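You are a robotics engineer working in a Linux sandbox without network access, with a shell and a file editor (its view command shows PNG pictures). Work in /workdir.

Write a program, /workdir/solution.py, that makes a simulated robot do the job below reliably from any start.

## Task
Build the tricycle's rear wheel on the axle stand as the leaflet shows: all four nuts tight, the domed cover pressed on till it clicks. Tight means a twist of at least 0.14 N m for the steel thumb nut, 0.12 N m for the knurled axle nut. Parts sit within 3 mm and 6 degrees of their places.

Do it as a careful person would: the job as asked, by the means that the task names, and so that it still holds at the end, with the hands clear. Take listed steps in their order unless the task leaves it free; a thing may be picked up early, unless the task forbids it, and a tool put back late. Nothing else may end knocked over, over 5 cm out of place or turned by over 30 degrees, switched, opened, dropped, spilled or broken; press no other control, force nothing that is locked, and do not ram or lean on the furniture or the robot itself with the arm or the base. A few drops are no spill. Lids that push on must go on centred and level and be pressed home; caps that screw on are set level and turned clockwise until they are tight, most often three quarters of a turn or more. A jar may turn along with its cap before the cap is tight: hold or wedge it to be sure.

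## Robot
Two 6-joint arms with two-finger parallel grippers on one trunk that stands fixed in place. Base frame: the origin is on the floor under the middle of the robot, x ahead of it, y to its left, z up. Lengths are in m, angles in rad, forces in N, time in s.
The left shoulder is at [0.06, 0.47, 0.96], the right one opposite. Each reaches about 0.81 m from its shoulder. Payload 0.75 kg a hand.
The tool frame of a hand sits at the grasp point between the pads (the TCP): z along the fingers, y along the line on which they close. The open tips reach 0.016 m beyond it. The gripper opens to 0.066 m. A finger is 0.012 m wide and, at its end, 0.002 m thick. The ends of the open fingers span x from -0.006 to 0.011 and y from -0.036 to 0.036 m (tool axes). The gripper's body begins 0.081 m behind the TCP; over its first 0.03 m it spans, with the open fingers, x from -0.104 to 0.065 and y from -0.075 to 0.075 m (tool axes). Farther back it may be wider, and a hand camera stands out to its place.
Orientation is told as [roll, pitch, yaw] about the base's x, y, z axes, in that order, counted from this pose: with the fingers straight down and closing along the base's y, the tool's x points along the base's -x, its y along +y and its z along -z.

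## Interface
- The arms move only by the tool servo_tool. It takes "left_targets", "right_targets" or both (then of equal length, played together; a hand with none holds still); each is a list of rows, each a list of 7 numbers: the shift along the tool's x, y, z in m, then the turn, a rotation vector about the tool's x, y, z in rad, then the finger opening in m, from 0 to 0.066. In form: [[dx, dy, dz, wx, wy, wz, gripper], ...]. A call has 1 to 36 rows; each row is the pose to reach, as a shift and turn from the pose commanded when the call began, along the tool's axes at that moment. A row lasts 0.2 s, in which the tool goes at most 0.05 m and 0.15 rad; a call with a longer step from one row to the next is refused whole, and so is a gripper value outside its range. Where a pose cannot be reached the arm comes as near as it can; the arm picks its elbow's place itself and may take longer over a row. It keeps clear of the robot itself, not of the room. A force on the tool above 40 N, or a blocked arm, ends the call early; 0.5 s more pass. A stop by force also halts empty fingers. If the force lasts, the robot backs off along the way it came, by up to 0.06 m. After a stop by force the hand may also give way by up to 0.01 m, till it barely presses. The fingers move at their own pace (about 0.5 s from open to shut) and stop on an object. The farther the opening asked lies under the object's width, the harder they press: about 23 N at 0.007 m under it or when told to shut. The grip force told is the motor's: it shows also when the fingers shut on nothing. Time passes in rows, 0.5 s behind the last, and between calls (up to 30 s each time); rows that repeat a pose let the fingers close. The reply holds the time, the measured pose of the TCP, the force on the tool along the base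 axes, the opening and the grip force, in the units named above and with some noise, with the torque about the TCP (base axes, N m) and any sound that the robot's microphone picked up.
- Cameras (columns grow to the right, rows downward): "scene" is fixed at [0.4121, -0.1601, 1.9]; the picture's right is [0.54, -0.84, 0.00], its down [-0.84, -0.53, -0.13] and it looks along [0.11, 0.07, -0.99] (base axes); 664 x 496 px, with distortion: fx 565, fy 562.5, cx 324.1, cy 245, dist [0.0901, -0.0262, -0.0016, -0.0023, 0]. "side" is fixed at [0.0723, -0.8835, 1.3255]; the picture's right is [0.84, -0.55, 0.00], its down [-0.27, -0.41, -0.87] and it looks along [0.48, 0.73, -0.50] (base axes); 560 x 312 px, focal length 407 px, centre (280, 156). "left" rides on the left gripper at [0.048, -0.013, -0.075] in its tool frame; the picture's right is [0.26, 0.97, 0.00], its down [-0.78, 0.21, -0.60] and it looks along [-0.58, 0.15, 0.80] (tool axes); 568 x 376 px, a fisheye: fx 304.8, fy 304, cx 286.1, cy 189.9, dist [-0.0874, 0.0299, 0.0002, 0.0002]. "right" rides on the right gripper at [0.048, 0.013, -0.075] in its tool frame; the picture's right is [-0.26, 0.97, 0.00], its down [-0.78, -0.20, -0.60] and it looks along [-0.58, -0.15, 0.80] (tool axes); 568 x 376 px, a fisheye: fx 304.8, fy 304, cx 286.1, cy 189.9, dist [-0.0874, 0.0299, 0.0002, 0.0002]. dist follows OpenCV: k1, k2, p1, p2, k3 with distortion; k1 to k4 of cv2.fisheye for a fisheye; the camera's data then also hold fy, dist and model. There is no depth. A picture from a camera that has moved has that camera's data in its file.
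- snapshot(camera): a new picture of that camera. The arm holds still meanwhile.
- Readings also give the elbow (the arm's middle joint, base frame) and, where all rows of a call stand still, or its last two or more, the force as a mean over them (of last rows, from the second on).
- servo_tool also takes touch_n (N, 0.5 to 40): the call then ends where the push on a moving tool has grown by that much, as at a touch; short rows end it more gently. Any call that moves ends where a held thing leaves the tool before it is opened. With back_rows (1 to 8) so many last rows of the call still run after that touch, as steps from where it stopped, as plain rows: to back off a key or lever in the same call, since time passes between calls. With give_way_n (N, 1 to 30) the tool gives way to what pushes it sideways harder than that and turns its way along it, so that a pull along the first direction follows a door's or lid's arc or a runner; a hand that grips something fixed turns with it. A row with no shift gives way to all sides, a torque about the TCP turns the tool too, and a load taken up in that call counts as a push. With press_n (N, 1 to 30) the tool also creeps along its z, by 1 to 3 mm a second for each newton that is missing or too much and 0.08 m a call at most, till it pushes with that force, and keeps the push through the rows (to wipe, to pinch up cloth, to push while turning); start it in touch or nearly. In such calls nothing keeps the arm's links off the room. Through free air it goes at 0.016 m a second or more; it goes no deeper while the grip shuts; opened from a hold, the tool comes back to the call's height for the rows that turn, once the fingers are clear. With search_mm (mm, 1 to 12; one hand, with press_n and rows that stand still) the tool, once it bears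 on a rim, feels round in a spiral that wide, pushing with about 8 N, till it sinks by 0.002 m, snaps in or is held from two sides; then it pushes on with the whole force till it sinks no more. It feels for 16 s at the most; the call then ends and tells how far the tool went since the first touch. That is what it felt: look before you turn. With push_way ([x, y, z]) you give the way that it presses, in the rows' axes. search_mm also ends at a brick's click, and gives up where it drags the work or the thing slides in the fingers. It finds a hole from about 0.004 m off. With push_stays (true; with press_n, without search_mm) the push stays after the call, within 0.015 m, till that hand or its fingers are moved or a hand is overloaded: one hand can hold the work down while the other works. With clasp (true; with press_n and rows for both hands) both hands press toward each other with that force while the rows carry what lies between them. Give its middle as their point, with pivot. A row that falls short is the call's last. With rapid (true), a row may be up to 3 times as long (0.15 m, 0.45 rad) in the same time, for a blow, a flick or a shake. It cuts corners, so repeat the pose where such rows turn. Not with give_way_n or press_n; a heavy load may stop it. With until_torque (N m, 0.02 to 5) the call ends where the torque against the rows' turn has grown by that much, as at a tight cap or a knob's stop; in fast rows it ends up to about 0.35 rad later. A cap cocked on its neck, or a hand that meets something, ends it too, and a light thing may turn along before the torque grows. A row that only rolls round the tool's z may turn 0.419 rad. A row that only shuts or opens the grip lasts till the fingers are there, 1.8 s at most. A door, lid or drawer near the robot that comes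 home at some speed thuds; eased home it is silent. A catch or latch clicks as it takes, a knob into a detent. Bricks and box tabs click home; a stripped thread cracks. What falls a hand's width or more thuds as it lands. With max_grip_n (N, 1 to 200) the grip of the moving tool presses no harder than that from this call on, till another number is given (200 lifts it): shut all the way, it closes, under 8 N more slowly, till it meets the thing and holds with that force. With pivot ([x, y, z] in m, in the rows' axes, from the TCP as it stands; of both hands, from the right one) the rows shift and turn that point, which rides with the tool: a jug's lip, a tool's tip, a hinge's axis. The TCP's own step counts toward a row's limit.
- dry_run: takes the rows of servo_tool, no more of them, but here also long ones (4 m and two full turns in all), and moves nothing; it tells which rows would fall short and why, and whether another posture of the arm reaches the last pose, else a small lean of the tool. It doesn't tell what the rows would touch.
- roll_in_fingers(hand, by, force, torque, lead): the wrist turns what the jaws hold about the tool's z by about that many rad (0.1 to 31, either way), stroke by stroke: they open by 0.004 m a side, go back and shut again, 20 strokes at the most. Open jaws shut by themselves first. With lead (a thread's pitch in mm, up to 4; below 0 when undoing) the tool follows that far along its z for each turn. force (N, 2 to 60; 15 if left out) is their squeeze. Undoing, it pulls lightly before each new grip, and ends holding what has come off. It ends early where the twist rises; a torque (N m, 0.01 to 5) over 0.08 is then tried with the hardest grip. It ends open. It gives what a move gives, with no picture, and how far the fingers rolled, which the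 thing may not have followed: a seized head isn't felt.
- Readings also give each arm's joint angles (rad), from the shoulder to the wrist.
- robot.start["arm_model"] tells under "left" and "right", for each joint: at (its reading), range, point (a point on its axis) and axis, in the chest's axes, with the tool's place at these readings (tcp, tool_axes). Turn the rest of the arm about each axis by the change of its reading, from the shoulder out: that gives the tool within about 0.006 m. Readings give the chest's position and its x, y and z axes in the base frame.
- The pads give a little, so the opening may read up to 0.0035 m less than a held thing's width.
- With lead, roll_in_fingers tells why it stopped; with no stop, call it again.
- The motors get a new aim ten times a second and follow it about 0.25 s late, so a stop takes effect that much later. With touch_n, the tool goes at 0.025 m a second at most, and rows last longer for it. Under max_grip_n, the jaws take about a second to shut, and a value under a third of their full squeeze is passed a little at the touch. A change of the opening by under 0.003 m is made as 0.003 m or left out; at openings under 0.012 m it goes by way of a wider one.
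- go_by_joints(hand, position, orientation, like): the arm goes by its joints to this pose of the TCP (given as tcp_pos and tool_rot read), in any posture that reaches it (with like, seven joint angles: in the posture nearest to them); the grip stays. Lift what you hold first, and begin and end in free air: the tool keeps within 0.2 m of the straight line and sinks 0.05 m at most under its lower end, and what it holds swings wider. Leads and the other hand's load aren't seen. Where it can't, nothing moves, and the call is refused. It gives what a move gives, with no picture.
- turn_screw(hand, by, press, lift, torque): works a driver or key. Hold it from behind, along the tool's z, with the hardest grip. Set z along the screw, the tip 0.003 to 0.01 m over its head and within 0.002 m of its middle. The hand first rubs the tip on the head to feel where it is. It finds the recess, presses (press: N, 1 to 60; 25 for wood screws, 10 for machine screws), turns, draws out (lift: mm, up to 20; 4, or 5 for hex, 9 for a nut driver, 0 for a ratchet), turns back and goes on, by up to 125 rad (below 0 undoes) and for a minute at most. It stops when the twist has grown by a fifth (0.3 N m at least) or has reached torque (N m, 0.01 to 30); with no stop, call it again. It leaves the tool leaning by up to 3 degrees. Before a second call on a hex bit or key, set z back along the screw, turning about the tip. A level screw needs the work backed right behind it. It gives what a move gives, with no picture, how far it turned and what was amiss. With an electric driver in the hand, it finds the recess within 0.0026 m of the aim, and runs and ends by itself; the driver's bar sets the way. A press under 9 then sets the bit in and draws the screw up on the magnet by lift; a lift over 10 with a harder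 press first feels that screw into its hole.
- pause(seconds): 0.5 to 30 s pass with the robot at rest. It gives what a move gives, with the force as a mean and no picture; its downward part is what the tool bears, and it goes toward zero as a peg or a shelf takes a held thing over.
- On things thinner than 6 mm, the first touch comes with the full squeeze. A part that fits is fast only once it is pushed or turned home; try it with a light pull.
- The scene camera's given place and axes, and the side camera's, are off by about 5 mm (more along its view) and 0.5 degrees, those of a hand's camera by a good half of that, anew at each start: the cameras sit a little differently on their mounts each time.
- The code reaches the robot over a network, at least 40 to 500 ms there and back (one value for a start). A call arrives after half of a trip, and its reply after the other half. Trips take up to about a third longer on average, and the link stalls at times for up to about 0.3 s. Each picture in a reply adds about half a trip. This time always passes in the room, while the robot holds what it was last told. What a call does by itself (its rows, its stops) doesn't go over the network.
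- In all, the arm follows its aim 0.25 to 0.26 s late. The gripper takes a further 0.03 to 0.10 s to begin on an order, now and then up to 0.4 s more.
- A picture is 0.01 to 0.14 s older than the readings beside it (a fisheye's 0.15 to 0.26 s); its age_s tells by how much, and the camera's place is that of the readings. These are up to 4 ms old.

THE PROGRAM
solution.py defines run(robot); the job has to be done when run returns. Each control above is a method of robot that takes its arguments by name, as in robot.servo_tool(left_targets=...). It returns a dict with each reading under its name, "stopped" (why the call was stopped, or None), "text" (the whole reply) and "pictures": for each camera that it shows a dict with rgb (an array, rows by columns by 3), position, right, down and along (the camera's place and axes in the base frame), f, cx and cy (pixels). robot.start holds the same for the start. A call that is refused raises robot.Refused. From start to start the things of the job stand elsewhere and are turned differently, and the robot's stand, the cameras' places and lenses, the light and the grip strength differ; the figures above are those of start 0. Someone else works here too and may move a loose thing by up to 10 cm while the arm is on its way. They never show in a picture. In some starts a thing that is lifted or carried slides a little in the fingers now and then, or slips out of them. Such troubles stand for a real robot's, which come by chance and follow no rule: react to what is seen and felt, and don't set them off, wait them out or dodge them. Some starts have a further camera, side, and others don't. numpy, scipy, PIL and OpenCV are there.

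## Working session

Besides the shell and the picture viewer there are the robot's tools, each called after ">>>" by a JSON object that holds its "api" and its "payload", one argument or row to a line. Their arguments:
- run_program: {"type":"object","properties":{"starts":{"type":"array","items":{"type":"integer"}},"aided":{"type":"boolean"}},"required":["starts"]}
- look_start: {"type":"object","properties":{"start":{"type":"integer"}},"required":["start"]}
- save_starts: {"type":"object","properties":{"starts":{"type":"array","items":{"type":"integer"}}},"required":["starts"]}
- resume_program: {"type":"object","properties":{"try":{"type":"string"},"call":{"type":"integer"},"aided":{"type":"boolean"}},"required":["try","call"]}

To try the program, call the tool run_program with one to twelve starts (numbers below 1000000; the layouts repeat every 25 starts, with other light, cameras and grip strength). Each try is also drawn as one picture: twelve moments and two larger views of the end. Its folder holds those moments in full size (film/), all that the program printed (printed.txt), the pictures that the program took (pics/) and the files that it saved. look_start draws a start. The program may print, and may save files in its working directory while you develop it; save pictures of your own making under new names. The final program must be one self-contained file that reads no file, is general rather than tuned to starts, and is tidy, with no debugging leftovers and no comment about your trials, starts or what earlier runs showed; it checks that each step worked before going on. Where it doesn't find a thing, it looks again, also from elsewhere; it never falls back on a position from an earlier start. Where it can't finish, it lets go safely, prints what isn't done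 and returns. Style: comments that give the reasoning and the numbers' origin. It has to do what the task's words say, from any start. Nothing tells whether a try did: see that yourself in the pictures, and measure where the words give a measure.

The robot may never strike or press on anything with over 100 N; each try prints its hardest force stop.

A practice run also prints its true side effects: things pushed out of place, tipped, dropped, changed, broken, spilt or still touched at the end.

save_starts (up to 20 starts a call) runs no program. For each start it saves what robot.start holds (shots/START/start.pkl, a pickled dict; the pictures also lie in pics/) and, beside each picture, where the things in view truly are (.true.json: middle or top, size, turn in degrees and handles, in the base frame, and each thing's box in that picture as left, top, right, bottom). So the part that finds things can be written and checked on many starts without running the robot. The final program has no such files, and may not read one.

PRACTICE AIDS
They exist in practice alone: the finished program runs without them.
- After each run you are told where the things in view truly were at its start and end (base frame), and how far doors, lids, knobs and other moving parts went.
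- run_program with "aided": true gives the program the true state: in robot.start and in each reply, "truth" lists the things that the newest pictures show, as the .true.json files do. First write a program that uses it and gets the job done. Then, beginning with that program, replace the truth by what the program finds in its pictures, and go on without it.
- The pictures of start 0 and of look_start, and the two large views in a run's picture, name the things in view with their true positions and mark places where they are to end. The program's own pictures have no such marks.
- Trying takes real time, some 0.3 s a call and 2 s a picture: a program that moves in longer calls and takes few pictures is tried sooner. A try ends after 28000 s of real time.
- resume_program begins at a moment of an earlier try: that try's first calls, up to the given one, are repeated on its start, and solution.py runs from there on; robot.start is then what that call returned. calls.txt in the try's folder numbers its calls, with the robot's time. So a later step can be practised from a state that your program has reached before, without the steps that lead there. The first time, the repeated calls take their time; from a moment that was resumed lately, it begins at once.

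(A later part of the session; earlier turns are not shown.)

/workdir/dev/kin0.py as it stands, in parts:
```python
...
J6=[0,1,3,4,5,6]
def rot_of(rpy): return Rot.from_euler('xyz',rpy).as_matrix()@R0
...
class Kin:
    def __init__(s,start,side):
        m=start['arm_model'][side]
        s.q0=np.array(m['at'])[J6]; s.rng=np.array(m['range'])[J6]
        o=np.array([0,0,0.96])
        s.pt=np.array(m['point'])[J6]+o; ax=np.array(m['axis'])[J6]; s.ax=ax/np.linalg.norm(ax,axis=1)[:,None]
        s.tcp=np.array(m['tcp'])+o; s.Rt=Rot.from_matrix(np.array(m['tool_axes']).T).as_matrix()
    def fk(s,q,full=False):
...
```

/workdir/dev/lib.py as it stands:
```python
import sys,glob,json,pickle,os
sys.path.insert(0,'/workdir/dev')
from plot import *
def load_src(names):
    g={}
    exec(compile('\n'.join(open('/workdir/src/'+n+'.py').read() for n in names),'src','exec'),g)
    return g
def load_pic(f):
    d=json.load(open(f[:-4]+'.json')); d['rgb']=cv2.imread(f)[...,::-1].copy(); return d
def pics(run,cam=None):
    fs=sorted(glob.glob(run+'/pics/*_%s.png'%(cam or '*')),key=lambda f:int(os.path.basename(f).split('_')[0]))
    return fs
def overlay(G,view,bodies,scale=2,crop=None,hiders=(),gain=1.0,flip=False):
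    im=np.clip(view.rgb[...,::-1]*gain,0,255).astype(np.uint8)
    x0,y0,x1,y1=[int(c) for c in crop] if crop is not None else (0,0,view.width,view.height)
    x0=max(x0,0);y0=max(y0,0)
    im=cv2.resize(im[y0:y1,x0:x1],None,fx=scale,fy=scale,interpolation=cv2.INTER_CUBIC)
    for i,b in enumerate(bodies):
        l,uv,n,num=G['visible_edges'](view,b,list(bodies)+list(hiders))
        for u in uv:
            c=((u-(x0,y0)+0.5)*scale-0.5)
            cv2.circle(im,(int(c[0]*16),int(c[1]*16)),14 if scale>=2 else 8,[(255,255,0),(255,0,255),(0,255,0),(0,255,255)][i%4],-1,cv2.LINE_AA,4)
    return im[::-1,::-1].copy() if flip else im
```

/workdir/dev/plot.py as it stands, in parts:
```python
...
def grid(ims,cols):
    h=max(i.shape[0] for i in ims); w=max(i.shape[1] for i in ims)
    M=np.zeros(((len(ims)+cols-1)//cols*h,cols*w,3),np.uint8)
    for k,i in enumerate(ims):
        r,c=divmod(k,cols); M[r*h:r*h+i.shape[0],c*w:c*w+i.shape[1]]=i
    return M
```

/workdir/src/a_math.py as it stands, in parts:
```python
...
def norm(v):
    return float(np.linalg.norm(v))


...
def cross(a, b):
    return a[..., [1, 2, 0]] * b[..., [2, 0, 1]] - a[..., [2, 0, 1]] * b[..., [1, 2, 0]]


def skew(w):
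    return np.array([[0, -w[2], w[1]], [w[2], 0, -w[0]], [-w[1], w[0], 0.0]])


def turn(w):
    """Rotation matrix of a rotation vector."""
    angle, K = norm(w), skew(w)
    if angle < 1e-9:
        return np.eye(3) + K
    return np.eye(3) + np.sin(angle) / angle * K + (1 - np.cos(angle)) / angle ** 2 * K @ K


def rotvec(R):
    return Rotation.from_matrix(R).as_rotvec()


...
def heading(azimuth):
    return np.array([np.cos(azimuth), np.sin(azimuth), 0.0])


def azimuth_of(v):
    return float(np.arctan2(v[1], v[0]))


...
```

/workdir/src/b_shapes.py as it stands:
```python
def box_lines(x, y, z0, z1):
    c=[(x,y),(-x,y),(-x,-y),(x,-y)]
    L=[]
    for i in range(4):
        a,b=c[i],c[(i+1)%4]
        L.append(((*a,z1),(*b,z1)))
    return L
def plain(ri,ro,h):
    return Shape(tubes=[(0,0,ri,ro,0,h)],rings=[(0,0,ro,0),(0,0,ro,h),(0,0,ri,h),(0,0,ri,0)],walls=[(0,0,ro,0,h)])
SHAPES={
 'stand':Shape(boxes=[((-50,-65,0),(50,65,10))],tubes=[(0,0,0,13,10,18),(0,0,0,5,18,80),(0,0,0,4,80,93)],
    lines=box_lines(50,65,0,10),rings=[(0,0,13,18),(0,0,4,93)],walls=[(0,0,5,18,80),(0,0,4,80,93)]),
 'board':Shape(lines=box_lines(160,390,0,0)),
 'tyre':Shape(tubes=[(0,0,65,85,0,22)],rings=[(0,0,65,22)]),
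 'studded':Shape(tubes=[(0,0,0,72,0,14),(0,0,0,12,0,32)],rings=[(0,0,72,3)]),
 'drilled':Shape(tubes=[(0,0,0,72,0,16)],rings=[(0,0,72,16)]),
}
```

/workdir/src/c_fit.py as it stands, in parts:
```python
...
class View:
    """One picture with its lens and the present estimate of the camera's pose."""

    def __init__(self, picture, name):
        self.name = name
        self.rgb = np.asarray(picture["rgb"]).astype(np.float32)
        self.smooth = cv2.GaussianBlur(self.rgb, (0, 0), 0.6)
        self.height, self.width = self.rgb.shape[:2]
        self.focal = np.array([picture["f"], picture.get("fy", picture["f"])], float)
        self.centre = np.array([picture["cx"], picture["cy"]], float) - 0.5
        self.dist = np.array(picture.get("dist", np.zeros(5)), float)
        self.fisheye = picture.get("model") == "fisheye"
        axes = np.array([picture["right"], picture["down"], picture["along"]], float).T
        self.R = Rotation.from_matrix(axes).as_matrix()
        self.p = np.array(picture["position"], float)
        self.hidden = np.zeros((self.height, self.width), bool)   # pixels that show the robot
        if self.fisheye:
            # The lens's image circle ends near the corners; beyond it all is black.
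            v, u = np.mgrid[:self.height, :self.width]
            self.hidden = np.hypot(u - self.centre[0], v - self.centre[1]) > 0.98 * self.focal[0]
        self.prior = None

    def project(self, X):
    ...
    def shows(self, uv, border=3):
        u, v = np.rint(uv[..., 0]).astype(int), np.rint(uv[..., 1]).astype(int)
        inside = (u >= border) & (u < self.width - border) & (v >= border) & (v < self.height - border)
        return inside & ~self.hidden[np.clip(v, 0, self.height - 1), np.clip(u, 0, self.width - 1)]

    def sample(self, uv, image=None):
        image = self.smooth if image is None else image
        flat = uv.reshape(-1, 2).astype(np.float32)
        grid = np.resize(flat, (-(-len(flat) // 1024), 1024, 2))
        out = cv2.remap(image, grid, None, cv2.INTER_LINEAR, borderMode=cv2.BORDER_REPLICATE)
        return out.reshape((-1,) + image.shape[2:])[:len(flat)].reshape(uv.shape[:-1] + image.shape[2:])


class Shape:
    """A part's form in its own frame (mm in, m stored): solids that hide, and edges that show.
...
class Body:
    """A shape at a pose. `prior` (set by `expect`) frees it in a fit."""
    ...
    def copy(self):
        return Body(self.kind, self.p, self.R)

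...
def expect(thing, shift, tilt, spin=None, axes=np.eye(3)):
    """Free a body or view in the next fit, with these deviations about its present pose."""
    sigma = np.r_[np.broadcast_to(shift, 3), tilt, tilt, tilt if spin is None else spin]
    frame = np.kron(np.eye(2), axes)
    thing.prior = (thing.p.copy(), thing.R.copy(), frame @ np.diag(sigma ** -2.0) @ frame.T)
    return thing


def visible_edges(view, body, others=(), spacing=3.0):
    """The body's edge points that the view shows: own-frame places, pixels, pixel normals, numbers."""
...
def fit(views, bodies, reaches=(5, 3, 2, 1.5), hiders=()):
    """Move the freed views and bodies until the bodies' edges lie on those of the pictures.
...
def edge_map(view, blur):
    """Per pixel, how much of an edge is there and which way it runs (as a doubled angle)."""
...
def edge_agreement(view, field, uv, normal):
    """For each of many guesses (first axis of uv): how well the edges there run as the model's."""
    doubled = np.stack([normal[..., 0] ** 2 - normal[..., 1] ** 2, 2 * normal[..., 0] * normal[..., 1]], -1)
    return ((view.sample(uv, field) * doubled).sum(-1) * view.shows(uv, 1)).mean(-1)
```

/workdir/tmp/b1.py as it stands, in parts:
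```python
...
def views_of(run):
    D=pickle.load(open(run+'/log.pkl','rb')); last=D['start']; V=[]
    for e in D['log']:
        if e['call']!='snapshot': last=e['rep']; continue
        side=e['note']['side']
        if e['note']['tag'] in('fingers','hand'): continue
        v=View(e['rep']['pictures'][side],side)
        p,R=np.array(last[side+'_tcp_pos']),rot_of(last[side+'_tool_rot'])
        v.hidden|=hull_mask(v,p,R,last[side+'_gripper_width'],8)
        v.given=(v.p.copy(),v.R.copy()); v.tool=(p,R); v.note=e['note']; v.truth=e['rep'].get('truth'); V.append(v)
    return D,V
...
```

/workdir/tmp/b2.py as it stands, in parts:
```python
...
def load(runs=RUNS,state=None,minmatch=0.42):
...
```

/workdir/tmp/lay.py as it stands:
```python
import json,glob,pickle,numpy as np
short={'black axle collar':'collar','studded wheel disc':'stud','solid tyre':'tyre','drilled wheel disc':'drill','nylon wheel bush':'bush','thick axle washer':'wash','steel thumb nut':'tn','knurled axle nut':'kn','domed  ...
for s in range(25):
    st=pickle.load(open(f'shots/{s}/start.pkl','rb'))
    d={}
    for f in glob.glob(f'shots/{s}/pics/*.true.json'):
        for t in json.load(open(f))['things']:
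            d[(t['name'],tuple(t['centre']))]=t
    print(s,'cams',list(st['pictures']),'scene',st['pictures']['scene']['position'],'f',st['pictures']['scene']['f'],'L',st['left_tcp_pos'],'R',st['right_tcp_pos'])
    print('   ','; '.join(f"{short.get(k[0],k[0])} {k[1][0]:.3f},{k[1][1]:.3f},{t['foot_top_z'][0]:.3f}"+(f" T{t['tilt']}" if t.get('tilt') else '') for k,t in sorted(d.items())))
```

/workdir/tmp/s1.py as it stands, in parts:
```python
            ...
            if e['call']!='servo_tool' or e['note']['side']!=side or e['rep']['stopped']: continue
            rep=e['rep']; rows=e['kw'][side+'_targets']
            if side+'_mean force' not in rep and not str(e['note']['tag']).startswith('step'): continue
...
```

```bash
cd /workdir; cat > tmp/z.py <<'E'
import sys; sys.path.insert(0,'dev')
from ba import *
from kin0 import Kin,J6
np.set_printoptions(precision=4,suppress=True,linewidth=200)
for s in (0,7):
  st=pickle.load(open(f'shots/{s}/start.pkl','rb'))
  for side in ('left','right'):
    k=Kin(st,side); p,R,J,P,A=k.fk(np.zeros(6),True); print(side,p,R.ravel()); print(np.c_[P,A].ravel())
    p,R=k.fk(np.array(st[side+'_joint angles'])[J6]); print(p-st[side+'_tcp_pos'],rotvec(R@rot_of(st[side+'_tool_rot']).T),st['chest position'])
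E
python3 tmp/z.py; python3 tmp/lay.py | grep -v cams | cut -c1-400 | sed 's/0\.\([0-9][0-9][0-9]\)/\1/g; s/,749//g' | head -25
```

```text
left [0.1195 0.47   1.7598] [ 1.      0.0007 -0.0008 -0.0007  1.     -0.      0.0008  0.      1.    ]
[ 0.06    0.47    0.9119  0.      0.     -1.      0.06    0.47    0.96    0.      1.      0.      0.1195  0.47    1.26    0.      1.      0.      0.1195  0.47    1.46    0.      0.     -1.
  0.1195  0.47    1.56   -0.0001  1.      0.0001  0.1196  0.47    1.6648 -0.      0.0001 -1.    ]
[0.0003 0.0001 0.0003] [-0.0002  0.001   0.0011] [0.0001, -0.0001, 0.9599]
right [ 0.1195 -0.47    1.7598] [ 1.     -0.0007 -0.0007  0.0007  1.     -0.      0.0007  0.      1.    ]
[ 0.06   -0.47    0.912   0.      0.      1.      0.06   -0.47    0.96    0.0001  1.      0.      0.1195 -0.47    1.26    0.0001  1.     -0.      0.1196 -0.47    1.4601  0.0001  0.      1.
  0.1196 -0.47    1.5601  0.0002  1.      0.      0.1197 -0.47    1.6648  0.      0.      1.    ]
[-0.0001 -0.0004 -0.0001] [-0.0014  0.0008 -0.0001] [0.0001, -0.0001, 0.9599]
left [0.1195 0.47   1.7597] [ 1.      0.0008 -0.0007 -0.0008  1.     -0.      0.0007  0.      1.    ]
[ 0.06    0.47    0.912   0.      0.     -1.      0.06    0.47    0.96    0.      1.      0.      0.1195  0.47    1.26    0.      1.     -0.      0.1195  0.47    1.4601 -0.0001  0.0001 -1.
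  0.1196  0.4699  1.56    0.      1.      0.      0.1196  0.47    1.6648 -0.0001  0.0001 -1.    ]
[ 0.0001 -0.0003  0.0003] [-0.0024  0.0005 -0.0001] [-0.0, -0.0, 0.96]
right [ 0.1196 -0.47    1.7598] [ 1.     -0.001  -0.0007  0.001   1.     -0.      0.0007  0.      1.    ]
[ 0.06   -0.47    0.9119  0.      0.      1.      0.06   -0.47    0.96   -0.0001  1.      0.      0.1196 -0.47    1.26   -0.0001  1.     -0.      0.1196 -0.47    1.4601  0.0002 -0.0001  1.
  0.1197 -0.47    1.56   -0.0002  1.      0.      0.1197 -0.47    1.6648  0.0001 -0.      1.    ]
[-0.     -0.0001  0.0008] [ 0.0013 -0.0003 -0.0008] [-0.0, -0.0, 0.96]
    collar 509,331,740; cover 452,-031; drill 532,-495,738 T8; kn 479,049; bush 531,243; tyre 671,221; tn 473,-091; tn 476,-130; tn 536,-304; stud 706,-311; wash 490,130,757
    axle stand 590,-100; collar 449,217; cover 461,-131; drill 433,-424; kn 380,007,737 T90; bush 579,248; tyre 626,098; tn 394,-301; tn 432,-042; tn 438,017; stud 626,-295; wash 440,130,757; wheel board 550,-100,740
    axle stand 640,-100; collar 453,256; cover 490,005; drill 537,-505,736 T7; kn 434,033,737 T44; bush 497,247; tyre 685,209; tn 456,-053; tn 509,-096; tn 542,-289; stud 676,-295; wash 490,130,757; wheel board 600,-100,740
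    axle stand 640,-100; collar 547,339,740; cover 472,-033; drill 471,-460; kn 441,-098; bush 562,203; tyre 692,212; tn 492,-270; tn 533,-337; tn 582,-242; stud 677,-358; wash 490,130,757; wheel board 600,-100,740
    axle stand 490,-250; collar 430,123; cover 627,-273,738 T16; drill 318,-626; kn 282,-107,737 T36; bush 483,107; tyre 505,-025; tn 309,-294; tn 421,-387; tn 424,-451; stud 555,-470; wash 340,-020,757; wheel board 450,-250,740
    axle stand 640,-100; collar 469,210; cover 473,-030; drill 507,-466; kn 495,036; bush 529,350,740; tyre 636,146; tn 493,-099; tn 503,-146; tn 563,-349; stud 721,-320; wash 490,130,757; wheel board 600,-100,740
    axle stand 640,-100; collar 538,220; cover 445,-022; drill 484,-432; kn 490,068; bush 543,300,740; tyre 655,125; tn 490,-148; tn 560,-305; tn 565,-231; stud 683,-312; wash 490,130,757; wheel board 600,-100,740
    axle stand 590,-050; collar 585,306; cover 440,055; drill 470,-423; kn 379,130,739 T28; bush 491,288; tyre 580,149; tn 409,-120; tn 411,-307; tn 513,-174; stud 626,-245; wash 440,180,757; wheel board 550,-050,740
    collar 564,323; cover 437,-082; drill 481,-423; kn 380,058,739 T31; bush 488,196; tyre 627,176; tn 412,-268; tn 446,-021; tn 502,-166; stud 626,-245; wash 440,180,757; wheel board 550,-050,740
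    collar 485,281; cover 447,-062; drill 504,-416; kn 463,067; bush 606,345,740; tyre 674,197; tn 487,-136; tn 504,-190; tn 521,-296; stud 693,-343; wash 490,130,757; wheel board 600,-100,740
    axle stand 590,-150; collar 493,293,740; cover 400,-114; drill 444,-455; kn 496,033; bush 375,139,735 T90; tyre 608,164; tn 417,-273; tn 440,-339; tn 510,-288; stud 626,-345; wash 440,080,757; wheel board 550,-150,740
    axle stand 640,-200; collar 453,134; cover 490,-095; drill 528,-505; kn 441,-176; bush 465,222,740; tyre 672,133; tn 432,-397,740; tn 483,-149; tn 531,-315; stud 702,-440; wash 490,030,757; wheel board 600,-200,740
    axle stand 540,-200; collar 377,098; cover 406,-167; drill 381,-587; kn 368,-045; bush 495,233,740; tyre 509,020; tn 377,-378; tn 395,-101; tn 571,-506; stud 576,-395; wash 390,030,757; wheel board 500,-200,740
    axle stand 590,-150; collar 593,268,740; cover 439,-053; drill 533,-531; kn 380,033,738 T29; bush 393,091; tyre 601,107; tn 355,-357,740 T180; tn 414,-184; tn 485,-270; stud 626,-345; wash 440,080,757; wheel board 550,-150,740
    collar 526,339,740; cover 503,-138; drill 549,-476; kn 430,-026,739 T30; bush 448,244; tyre 676,162; tn 454,-219; tn 490,-289; tn 541,-240; stud 676,-295; wash 490,130,757
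    collar 433,119,738 T38; cover 450,-113; drill 579,-479; kn 507,067; bush 633,329,740; tyre 637,143; tn 457,-239; tn 561,-242; tn 569,-351; stud 708,-309; wash 490,130,757; wheel board 600,-100,740
    axle stand 590,-050; collar 501,290; cover 558,-164; drill 464,-453,735 T7; kn 381,052,739 T31; bush 487,219; tyre 640,206; tn 442,-046; tn 453,007; tn 558,-278; stud 669,-333; wash 440,180,757; wheel board 550,-050,740
    axle stand 590,-050; collar 596,295; cover 501,-223; drill 478,-355; kn 431,081; bush 519,309; tyre 663,149; tn 430,-015; tn 440,-239; tn 450,030; stud 670,-311; wash 440,180,757; wheel board 550,-050,740
    axle stand 540,-200; collar 478,153; cover 460,-324; drill 405,-529; kn 326,-276,737 T90; bush 462,236,740; tyre 582,018; tn 369,-158; tn 583,-494; tn 658,-207; stud 576,-395; wash 390,030,757; wheel board 500,-200,740
    axle stand 590,-050; collar 540,304; cover 459,-184; drill 437,-435; kn 379,138,738 T29; bush 614,373,740; tyre 605,175; tn 395,-072; tn 409,-128; tn 581,-345; stud 626,-245; wash 440,180,757; wheel board 550,-050,740
    collar 455,261; cover 453,-037; drill 493,-454; kn 456,078; bush 548,330,740; tyre 695,210; tn 449,-231; tn 536,-247; tn 626,-428; stud 676,-295; wash 490,130,757
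    axle stand 590,-050; collar 492,150; cover 458,-009; drill 526,-434; kn 383,-030,737 T45; bush 487,250; tyre 632,215; tn 397,-139; tn 404,-395; tn 451,-217; stud 626,-245; wash 440,180,757; wheel board 550,-050,740
    axle stand 690,-150; collar 515,142; cover 516,-190; drill 616,-539; kn 493,-063; bush 500,298,740; tyre 709,201; tn 563,-102; tn 598,-308; tn 618,-355; stud 723,-332; wash 540,080,757; wheel board 650,-150,740
    collar 564,244; cover 502,-010; drill 476,-423; kn 430,-197,737 T32; bush 461,257; tyre 653,116; tn 462,-282; tn 492,-098; tn 497,-158; stud 676,-295; wash 490,130,757
    axle stand 590,-100; collar 533,242; cover 424,-239; drill 520,-463; kn 406,074; bush 537,286; tyre 605,125; tn 401,-332; tn 405,-168; tn 484,-220; stud 626,-295; wash 440,130,757; wheel board 550,-100,740
```

```bash
cd /workdir; cat > tmp/r1.py <<'E'
import sys; sys.path.insert(0,'dev')
from ba import *
ims=[]
for s in map(int,sys.argv[1:]):
    st=pickle.load(open(f'shots/{s}/start.pkl','rb')); v=View(st['pictures']['scene'],'scene')
    x,y=np.mgrid[0.95:0.2:-0.0025,0.6:-0.75:-0.0025]; uv=v.project(np.dstack([x,y,0*x+0.755]))
    im=v.sample(uv,v.rgb)*v.shows(uv,0)[...,None]; ims.append(im[...,::-1].astype(np.uint8))
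cv2.imwrite('tmp/p.png',grid(ims,3))
E
python3 tmp/r1.py 1 2 3 4 7 10 11 12 13 15 18 22
```

```text
(no output)
```

View /workdir/tmp/p.png

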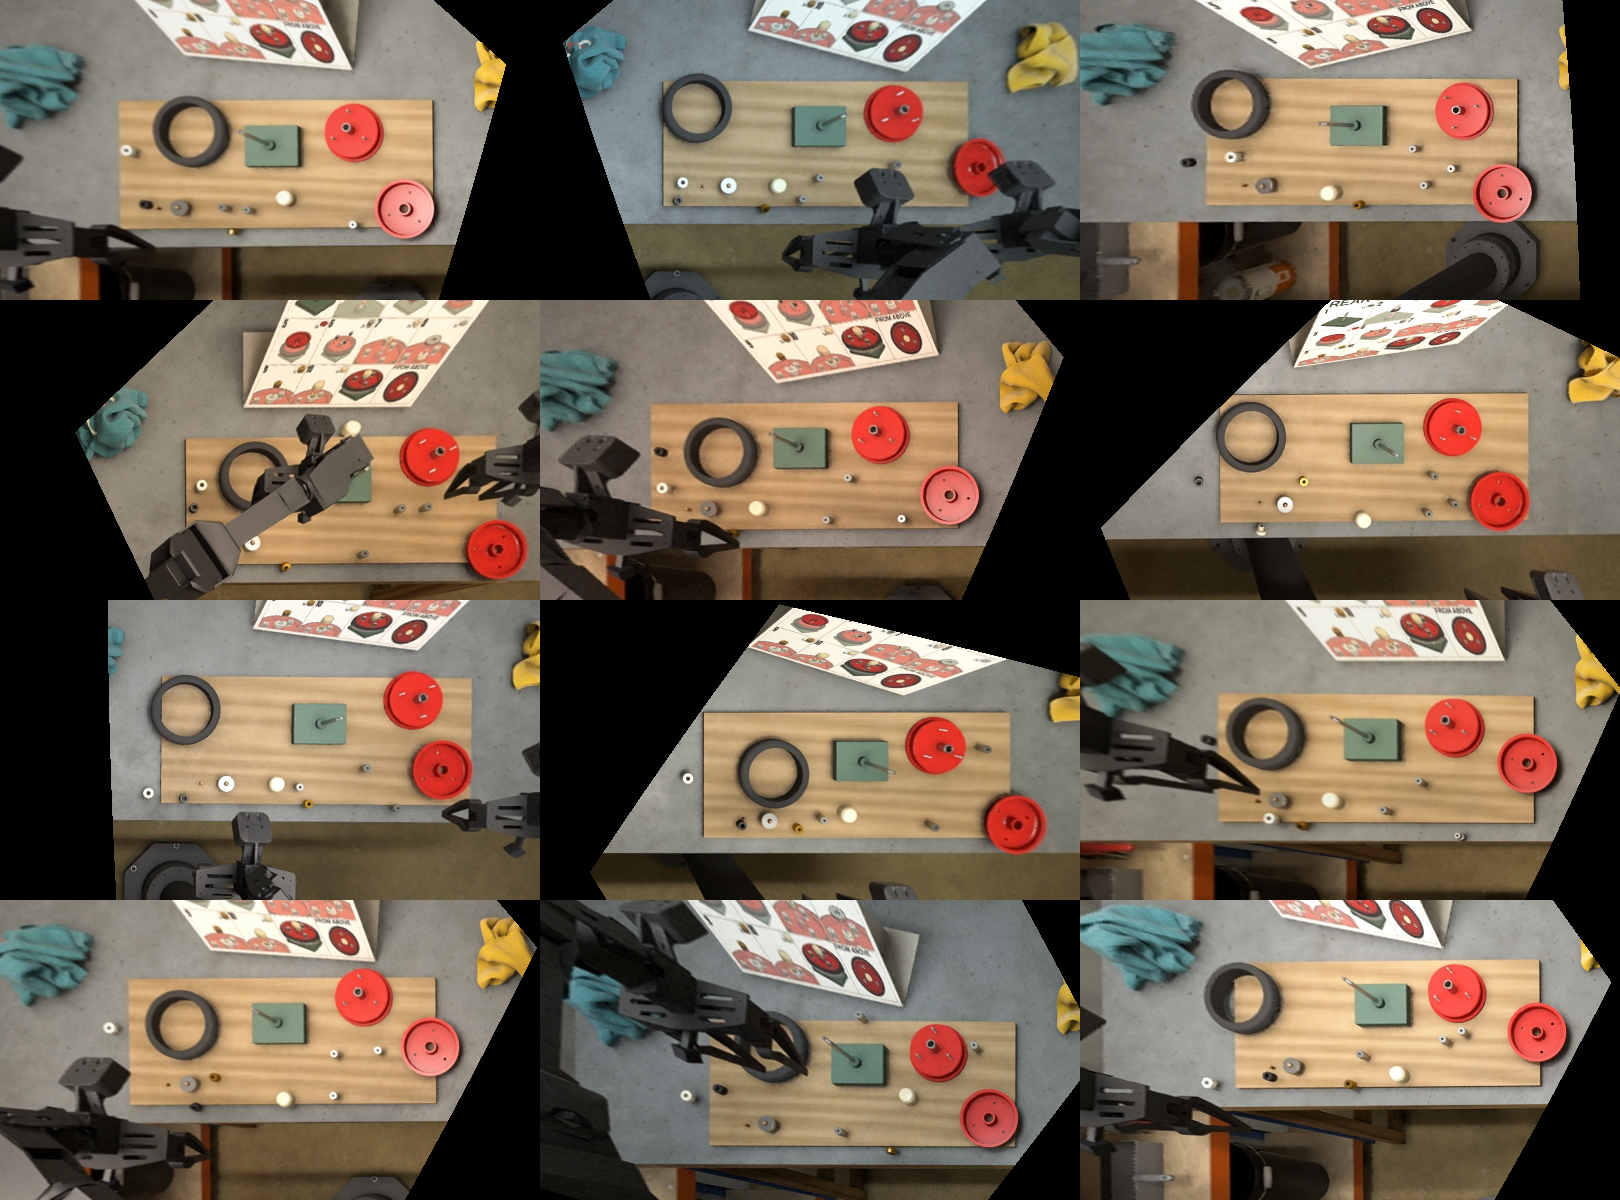

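```bash
cd /workdir; mkdir -p old; cp -r src old/src0; sed -i "s#/workdir/src/#/workdir/old/src0/#" dev/lib.py; git init -q 2>/dev/null; printf 'runs\nshots\npics\nstart0\ntmp/*.png\ntmp/*.pkl\n__pycache__\n' > .gitignore
mv src/c_fit.py src/b_fit.py; rm src/b_shapes.py
cat > src/c_shapes.py <<'E'


# ------------------------------------------------------------------- the parts
# Sizes in mm, measured from close pictures of the parts. Each frame has its origin in the middle
# of the part's underside and z along its axis, the way up that the leaflet shows.

def rim(x, y, z):
    corners = [(x, y, z), (-x, y, z), (-x, -y, z), (x, -y, z)]
    return list(zip(corners, corners[1:] + corners[:1]))


def sleeve(bore, radius, height, chamfer):
    low, high = chamfer, height - chamfer
    return Shape(tubes=[(0, 0, bore, radius, low, high)], walls=[(0, 0, radius, low, high)],
                 rings=[(0, 0, r, z) for r in (bore, radius) for z in (low, high)])


STUDS = [44.1 * heading(a * DEG)[:2] for a in (0, 120, 240)]
SHAPES = {
    "board": Shape(boxes=[((-159.6, -390, -8.5), (159.6, 390, 0))], lines=rim(159.6, 390, 0)),
    "stand": Shape(boxes=[((-49.6, -64.8, 0), (49.6, 64.8, 14.6))], lines=rim(49.6, 64.8, 14.6),
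                   tubes=[(0, 0, 0, 13.1, 14, 22.6), (0, 0, 0, 4.8, 22, 81), (0, 0, 0, 2.9, 80, 92.8)],
                   rings=[(0, 0, 13.1, 22.6), (0, 0, 2.9, 92.8)],
                   walls=[(0, 0, 4.8, 24, 80), (0, 0, 3.9, 83, 91)]),
    "collar": sleeve(4.9, 10.7, 12, 0.6),
    "studded disc": Shape(
        tubes=[(0, 0, 5, 73.1, 0, 1.3), (0, 0, 5, 65.6, 0, 12), (0, 0, 7, 10.8, 12, 31.4)]
        + [(*s, 0, 1.7, 12, 27.8) for s in STUDS],
        rings=[(0, 0, 73.1, 1.3), (0, 0, 65.6, 12), (0, 0, 10.8, 31.4), (0, 0, 7, 31.4)],
        walls=[(0, 0, 10.8, 13, 31)] + [(*s, 1.8, 13, 27) for s in STUDS]),
    "tyre": Shape(tubes=[(0, 0, 67, 77, 0.9, 20.8), (0, 0, 67, 84, 7, 14)],
                  rings=[(0, 0, 66.6, 20.8), (0, 0, 67, 0.9)],
                  bends=[(79.2, 14.1, 6.7, 1), (79.2, 7, 6.7, -1)]),
    "drilled disc": Shape(
        tubes=[(0, 0, 63.1, 73.2, 12, 13.5), (0, 0, 63.1, 65.6, 0, 12), (0, 0, 11.3, 65.6, 0, 2.7),
               (0, 0, 11.3, 16.1, 0, 15.7)],
        rings=[(0, 0, 73.2, 13.2), (0, 0, 63.1, 13.5), (0, 0, 16.1, 15.7), (0, 0, 11.3, 15.7)]
        + [(*s, 3.3, 2.7) for s in STUDS]),
    "thumb nut": Shape(
        tubes=[(0, 0, 2.3, 9.9, 11, 18), (0, 0, 2.3, 9.3, 9.2, 20), (0, 0, 2.3, 7, 0, 9.2)],
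        rings=[(0, 0, 9.3, 20), (0, 0, 2.3, 20), (0, 0, 9.3, 9.2), (0, 0, 7, 0), (0, 0, 2.3, 0)],
        walls=[(0, 0, 9.9, 11, 18), (0, 0, 7, 0, 9.2)]),
    "bush": Shape(tubes=[(0, 0, 4.9, 13, 10, 18), (0, 0, 4.9, 6.8, 0, 10)],
                  rings=[(0, 0, 13, 18), (0, 0, 4.9, 18), (0, 0, 13, 10), (0, 0, 6.8, 0), (0, 0, 4.9, 0)],
                  walls=[(0, 0, 13, 10, 18), (0, 0, 6.8, 0, 10)]),
    "washer": sleeve(5.55, 19.6, 5.1, 0),
    "axle nut": sleeve(3.7, 10.4, 12, 0.1),
    "cover": Shape(tubes=[(0, 0, 0, 19, 0, 13.8), (0, 0, 0, 14, 13, 19)], walls=[(0, 0, 19, 0, 13.8)],
                   rings=[(0, 0, 19, 0), (0, 0, 19, 13.8)], bends=[(10.4, 12.9, 8.2, 1)]),
    # A finger's three clearest edges, in the tool frame, from the face that grips.
    **{f"finger {s}": Shape(lines=[((7.5, 0, 16.3), (-1, 0, 16.3)),
                                   ((-1.8, 0.25 * s, 14), (-19.5, 5.15 * s, -35)),
                                   ((9, 3.25 * s, 14), (17, 19.7 * s, -25))]) for s in (1, -1)},
}
RADIUS = {"collar": 10.7, "studded disc": 73.1, "tyre": 86, "drilled disc": 73.2, "thumb nut": 10,
          "bush": 13, "washer": 19.6, "axle nut": 10.6, "cover": 19}
HEIGHT = {"collar": 12, "studded disc": 32, "tyre": 21.5, "drilled disc": 16, "thumb nut": 20,
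          "bush": 18, "washer": 5, "axle nut": 12, "cover": 21}
RADIUS, HEIGHT = ({kind: size * MM for kind, size in table.items()} for table in (RADIUS, HEIGHT))
BOARD_THICKNESS = 8.5 * MM

# The corners of one finger's two convex pieces, blade and root: tool x, y from the gripping face, z.
FINGER = [np.array(piece) * MM for piece in (
    [(8.5, 0, 16.3), (-1, 0, 16.3), (8.5, 2.3, 16.3), (-1, 2.3, 16.3),
     (19.8, 5.4, -38.6), (19.8, 25.4, -38.6), (-20.8, 5.4, -38.6), (-16, 22, -38.6)],
    [(x, y, z) for x, z in ((20, -38.6), (25, -42), (27.5, -50), (25, -58), (19, -62), (19, -80), (-24, -80),
                            (-24, -46), (-20.8, -38.6)) for y in (5.4 - 0.105 * (z + 38.6), 29)])]
# The gripper's body: its rail, the camera's side and the block opposite (spans from the data sheet).
PALM = np.array([(x, y, z) for z in (-81, -111) for x, half in ((-104, 30), (-65, 30), (-25, 75), (25, 75), (65, 30))
                 for y in np.linspace(-half, half, 7)]
                + [(x, y, -70) for x in (40, 58) for y in (-26, -13, 0, 13, 26)]) * MM
E
cat > src/d_arm.py <<'E'


# ---------------------------------------------------------------------- the arms

class Trouble(Exception):
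    """A step that went wrong, and why."""


ACROSS = np.array([0.0, 1.0, 0.0])
WIDE_OPEN = 66 * MM
# Joint angles here: waist, upper arm from the upright, elbow bend, forearm roll, wrist pitch, hand
# roll. The bounds keep off the stops, the straight elbow and the straight wrist, where it would flip.
LOWEST = np.array([-2.0, -1.0, 0.28, -2.6, 0.3, -2.8])
HIGHEST = np.array([2.0, 1.36, 2.7, 2.6, 2.1, 2.8])
STIFFNESS = np.array([43, 265, 227, 10.4, 37, 10.4])     # N m per rad that a joint is off its aim
# What sets the true hand apart from the read one, with its usual size: the joints' zeros, the shift
# and turn of the arm's foot against the bench, and the shift and turn of the camera on the hand.
ERROR_SIZES = np.array([0.015] * 3 + [0.04] * 3 + [0.010] * 3 + [0.010] * 3 + [0.0025] * 3 + [0.004] * 3)


class Arm:
    """One arm: its kinematics, what its pictures have told of its errors, and its moves."""

    def __init__(self, robot, side):
        self.robot, self.side = robot, side
        model = robot.start["arm_model"][side]
        point = np.array(model["point"])
        self.shoulder = point[1] + robot.start["chest position"]
        self.links = [norm(point[3] - point[1]), norm(point[5] - point[3]), norm(model["tcp"] - point[5])]
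        self.errors, self.error_cov = np.zeros(18), np.diag(ERROR_SIZES ** 2)
        self.read(robot.start)
        self.aim, self.opening = self.q.copy(), WIDE_OPEN
        self.extra_lead = np.zeros((2, 6))      # learnt part of the lead, moving down and up in angle
        self.mounts = []                        # the camera in the tool frame, as the readings give it
        self.held = None                        # the part in the fingers, in the tool frame

    # Kinematics as read.

    def chain(self, q):
        """TCP, tool axes and the 6 x 6 Jacobian at the joint angles q."""
        p, R, points, axes = self.shoulder, np.eye(3), [], []
        upper, fore, hand = self.links
        for angle, axis, length in zip(q, (UP, ACROSS, ACROSS, UP, ACROSS, UP), (0, upper, fore, 0, hand, 0)):
            points.append(p)
            axes.append(R @ axis)
            R = R @ turn(axis * angle)
            p = p + R[:, 2] * length
        axes = np.array(axes)
        return p, R, np.vstack([cross(axes, p - np.array(points)).T, axes.T])

    def angles(self, p, R):
        upper, fore, hand = self.links
        wrist = p - R[:, 2] * hand - self.shoulder
        bend = np.arccos(np.clip((wrist @ wrist - upper ** 2 - fore ** 2) / (2 * upper * fore), -1, 1))
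        waist = azimuth_of(wrist)
        lift = (np.arctan2(norm(wrist[:2]), wrist[2])
                - np.arctan2(fore * np.sin(bend), upper + fore * np.cos(bend)))
        W = (turn(UP * waist) @ turn(ACROSS * (lift + bend))).T @ R
        return np.array([waist, lift, bend, np.arctan2(W[1, 2], W[0, 2]), np.arccos(np.clip(W[2, 2], -1, 1)),
                         np.arctan2(W[2, 1], -W[2, 0])])

    def read(self, reply):
        R = Rotation.from_euler("xyz", reply[self.side + "_tool_rot"]).as_matrix() @ FINGERS_DOWN
        self.q = self.angles(np.array(reply[self.side + "_tcp_pos"]), R)
        self.width = reply[self.side + "_gripper_width"]
        self.reply = reply

    # Kinematics as calibrated.

    def pose(self, q=None):
        """Where the hand truly is, in the bench's frame."""
        p, R, _ = self.chain((self.q if q is None else q) + self.errors[:6])
        foot = turn(self.errors[9:12])
        return self.shoulder + self.errors[6:9] + foot @ (p - self.shoulder), foot @ R

    def solve(self, p, R):
        foot = turn(self.errors[9:12])
        return self.angles(self.shoulder + (p - self.shoulder - self.errors[6:9]) @ foot,
                           foot.T @ R) - self.errors[:6]

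    def slack(self, p, R):
        """How far (rad) the joint nearest to its bound is inside it; below 0 the pose is out of reach."""
        q = self.solve(p, R)
        return min((q - LOWEST).min(), (HIGHEST - q).min())

    def mount(self):
        p, R = (np.mean(values, 0) for values in zip(*self.mounts))
        return p, Rotation.from_matrix(R).as_matrix()

    def camera(self):
        """The camera's true pose, and how it changes (shift, turn) with each of the errors."""
        p, R = self.pose()
        offset, axes = self.mount()
        eye = p + R @ (offset + self.errors[12:15])
        joints = self.chain(self.q + self.errors[:6])[2]
        J = np.zeros((6, 18))
        J[:, :6] = np.vstack([joints[:3] - skew(eye - p) @ joints[3:], joints[3:]])
        J[:, 6:12] = np.block([[np.eye(3), -skew(eye - self.shoulder)], [np.zeros((3, 3)), np.eye(3)]])
        J[:, 12:] = np.kron(np.eye(2), R)
        return eye, R @ turn(self.errors[15:]) @ axes, J

    def calibrate_mount(self, picture):
        """The fingers show where the camera sits on the hand."""
        view = self.view_of(picture)
        view.hidden = View(picture).hidden
        offset, axes = self.mount()
        view.p, view.R = offset, axes
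        fingers = [Body(f"finger {s}", ACROSS * s * self.width / 2) for s in (1, -1)]
        edges = [visible_edges(view, finger) for finger in fingers]
        points = np.vstack([finger.p + edge[0] for finger, edge in zip(fingers, edges)])
        shifts = np.mgrid[-8:8.1:0.8, -7:7.1:0.8, -9:9.1:1.5].reshape(3, -1).T * MM
        score = edge_agreement(view, edge_map(view, 1.5), view.project(points - shifts[:, None]),
                               np.vstack([edge[2] for edge in edges]))
        expect(view, ERROR_SIZES[12], ERROR_SIZES[15])
        view.p = offset + shifts[score.argmax()]
        fit([view], fingers, (5, 4, 3, 2, 1.5))
        if view.match < 0.7:
            return False
        self.errors[12:] = np.r_[view.p - offset, rotvec(view.R @ axes.T)]
        self.error_cov[12:, 12:] = view.cov + np.diag([0.3 * MM] * 3 + [0.001] * 3) ** 2
        return True

    def view_of(self, picture):
        """The picture as a View at the calibrated pose, with the fingers masked out."""
        view = View(picture)
        p, R, _ = self.chain(self.q)
        self.mounts.append(((view.p - p) @ R, R.T @ view.R))
        offset, axes = self.mount()
        R = view.R @ axes.T
        self.q = self.angles(view.p - R @ offset, R)     # the picture has the newest reading
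        view.p, view.R, J = self.camera()
        # The joints creep and flex a little between pictures, so old pictures slowly lose weight.
        self.error_cov[6:12, 6:12] += np.diag([0.2 * MM] * 3 + [0.0002] * 3) ** 2
        spread = J @ self.error_cov @ J.T + np.diag([0.15 * MM] * 3 + [0.0006] * 3) ** 2
        view.prior, view.cov = (view.p.copy(), view.R.copy(), np.linalg.inv(spread)), spread
        p, R = self.pose()
        mask = np.zeros(view.hidden.shape, np.uint8)
        share = np.linspace(0, 1, 5)[:, None, None, None]     # straight edges bend in a fisheye
        for side in (1, -1):
            for piece in FINGER:
                corners = (piece + ACROSS * self.width / 2) * (1, side, 1)
                points = (corners[:, None] * share + corners * (1 - share)).reshape(-1, 3)
                cv2.fillConvexPoly(mask, cv2.convexHull(view.project(p + points @ R.T).astype(np.int32)), 1)
        view.hidden |= cv2.dilate(mask, np.ones((7, 7))) > 0
        return view

    def snapshot(self):
        return self.view_of(self.robot.snapshot(camera=self.side)["pictures"][self.side])

    def learn(self, view):
        """Kalman step: take the view's fitted pose into the errors."""
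        p, R, information = view.prior
        gain = self.error_cov @ self.camera()[2].T @ information
        self.errors += gain @ np.r_[view.p - p, rotvec(view.R @ R.T)]
        self.error_cov -= gain @ (np.linalg.inv(information) - view.cov) @ gain.T

    # Moves.

    def send(self, aims, **options):
        """Play these joint aims as rows; steps over the rows' limits are cut into shorter ones."""
        rows, last = [], self.aim
        for aim in aims:
            (p0, R0, _), (p1, R1, _) = self.chain(last), self.chain(aim)
            n = int(max(norm(p1 - p0) / 0.046, norm(rotvec(R0.T @ R1)) / 0.138)) + 1
            rows += [last + (aim - last) * (i + 1) / n for i in range(n)]
            last = aim
        while rows:
            part, rows = rows[:36], rows[36:]
            p0, R0, _ = self.chain(self.aim)
            targets = [[*((p - p0) @ R0).tolist(), *rotvec(R0.T @ R).tolist(), float(self.opening)]
                       for p, R, _ in map(self.chain, part)]
            self.read(self.robot.servo_tool(**{self.side + "_targets": targets}, **options))
            if self.reply["stopped"]:
                self.aim = self.q.copy()    # a stop leaves the aim where the arm is
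                return False
            self.aim = part[-1]
        return True

    def leads(self, q):
        """How far the aim has to be ahead of each joint to move it down and up in angle.

        Friction holds a joint until then. For the shoulder and the elbow it grows with the weight
        they bear, so with the reach of the wrist and of the forearm.
        """
        upper, fore, _ = self.links
        forearm = fore * np.sin(q[1] + q[2])
        reach = upper * np.sin(q[1]) + forearm
        return self.extra_lead + [[-0.0045, -0.002 - 0.033 * reach, 0.012 - 0.07 * forearm, -0.003, -0.003, -0.003],
                                  [0.0045, 0.005, 0.008, 0.003, 0.002, 0.003]]

    def follow(self, path, rest=1, free=True, **options):
        """Take the joints along `path`, leading each by its friction. `free`: nothing is touched."""
        lead, last, way, aims = self.aim - self.q, self.q, np.zeros(6), []
        for q in path:
            share = np.minimum(np.abs(q - last) / 0.001, 1)
            lead = lead + share * (np.where(q > last, *self.leads(q)[::-1]) - lead)
            way += share * (np.sign(q - last) - way)
            aims.append(q + lead)
            last = q
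        if not self.send(aims + aims[-1:] * rest, **options):
            return False
        if free and rest:
            # The wrist joints jitter from call to call, so they teach less.
            miss = (last - self.q) * np.abs(way) * [0.8, 0.8, 0.7, 0.3, 0.3, 0.3]
            self.extra_lead += np.clip(miss, -0.01, 0.01) * [0.7 - 0.3 * way, 0.7 + 0.3 * way]
        return True

    def line(self, p, R, step=0.03, start=None):
        """Joint angles along the straight way to a pose, eased at both ends."""
        p0, R0 = start or self.pose()
        w = rotvec(R @ R0.T)
        n = int(max(norm(p - p0) / step, norm(w) / 0.1)) + 1
        return [self.solve(p0 + (p - p0) * s, turn(w * s) @ R0) for s in eased(n)]

    def move(self, p, R, step=0.03, **options):
        return self.follow(self.line(p, R, step), **options)

    def travel(self, p, R, step=0.04, **options):
        """A long way: straight in the joints, which never takes the wrist through its flip."""
        q = self.solve(p, R)
        p0, R0 = self.pose()
        n = int(max(norm(p - p0) / step, norm(rotvec(R @ R0.T)) / 0.11, np.abs(q - self.q).max() / 0.2)) + 1
        return self.follow([self.q + (q - self.q) * s for s in eased(n)], **options)

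    def settle(self, p, R, tolerance, tries=4, step=0.03):
        """Go to a pose and correct until the TCP is within `tolerance` (m; one, or one per axis)."""
        for _ in range(tries):
            if not self.move(p, R, step):
                return False
            if norm((self.pose()[0] - p) / tolerance) < 1:
                break
        return True

    def grip(self, opening, **options):
        self.opening = float(np.clip(opening, 0, WIDE_OPEN))
        return self.send([self.aim], **options)


def eased(n):
    """Shares of a way in about n steps; longer ways get short first and last steps against sway."""
    steps = np.ones(n) if n < 3 else np.r_[0.4, np.ones(n - 1), 0.4, 0.2]
    return np.cumsum(steps) / steps.sum()
E
python3 - <<'E'
s=open('/workdir/src/b_fit.py').read()
s=s.replace("def __init__(self, picture, name):\n        self.name = name\n","def __init__(self, picture):\n")
open('/workdir/src/b_fit.py','w').write(s)
E
python3 tmp/lay.py | grep cams | cut -d' ' -f1,7-11 | tr '\n' ';'
```

```text
0 scene [ 0.4121 -0.1601 ;1 scene [ 0.2706 -0.7872 ;2 scene [0.3381 0.5763 1.6205] f;3 scene [ 0.5979 -0.8637 ;4 scene [0.0098 0.5322 1.8085] f;5 scene [ 0.412  -0.8275;6 scene [0.1444 0.6555 1.7961] f;7 scene [ 0.2639 -0.7165 ;8 scene [0.3168 0.455  1.64;9 scene [ 0.3051 -0.5678 ;10 scene [0.8797 0.3208 1.6334] f;11 scene [0.4922 0.3612 1.6755] f;12 scene [0.795 0.49  1.495];13 scene [ 0.1738 -0.9079 ;14 scene [ 0.2941 -0.8311 ;15 scene [ 0.2902 -0.7345 ;16 scene [ 0.1555 -0.8213 ;17 scene [ 0.2081 -0.6458 ;18 scene [ 0.0499 -0.835 ;19 scene [ 0.2281 -1.0646 ;20 scene [ 0.2065 -0.7764 ;21 scene [ 0.3281 -0.8246 ;22 scene [ 0.1956 -0.8622 ;23 scene [ 0.0791 -0.6677 ;24 scene [ 0.1741 -0.7864 ;
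```

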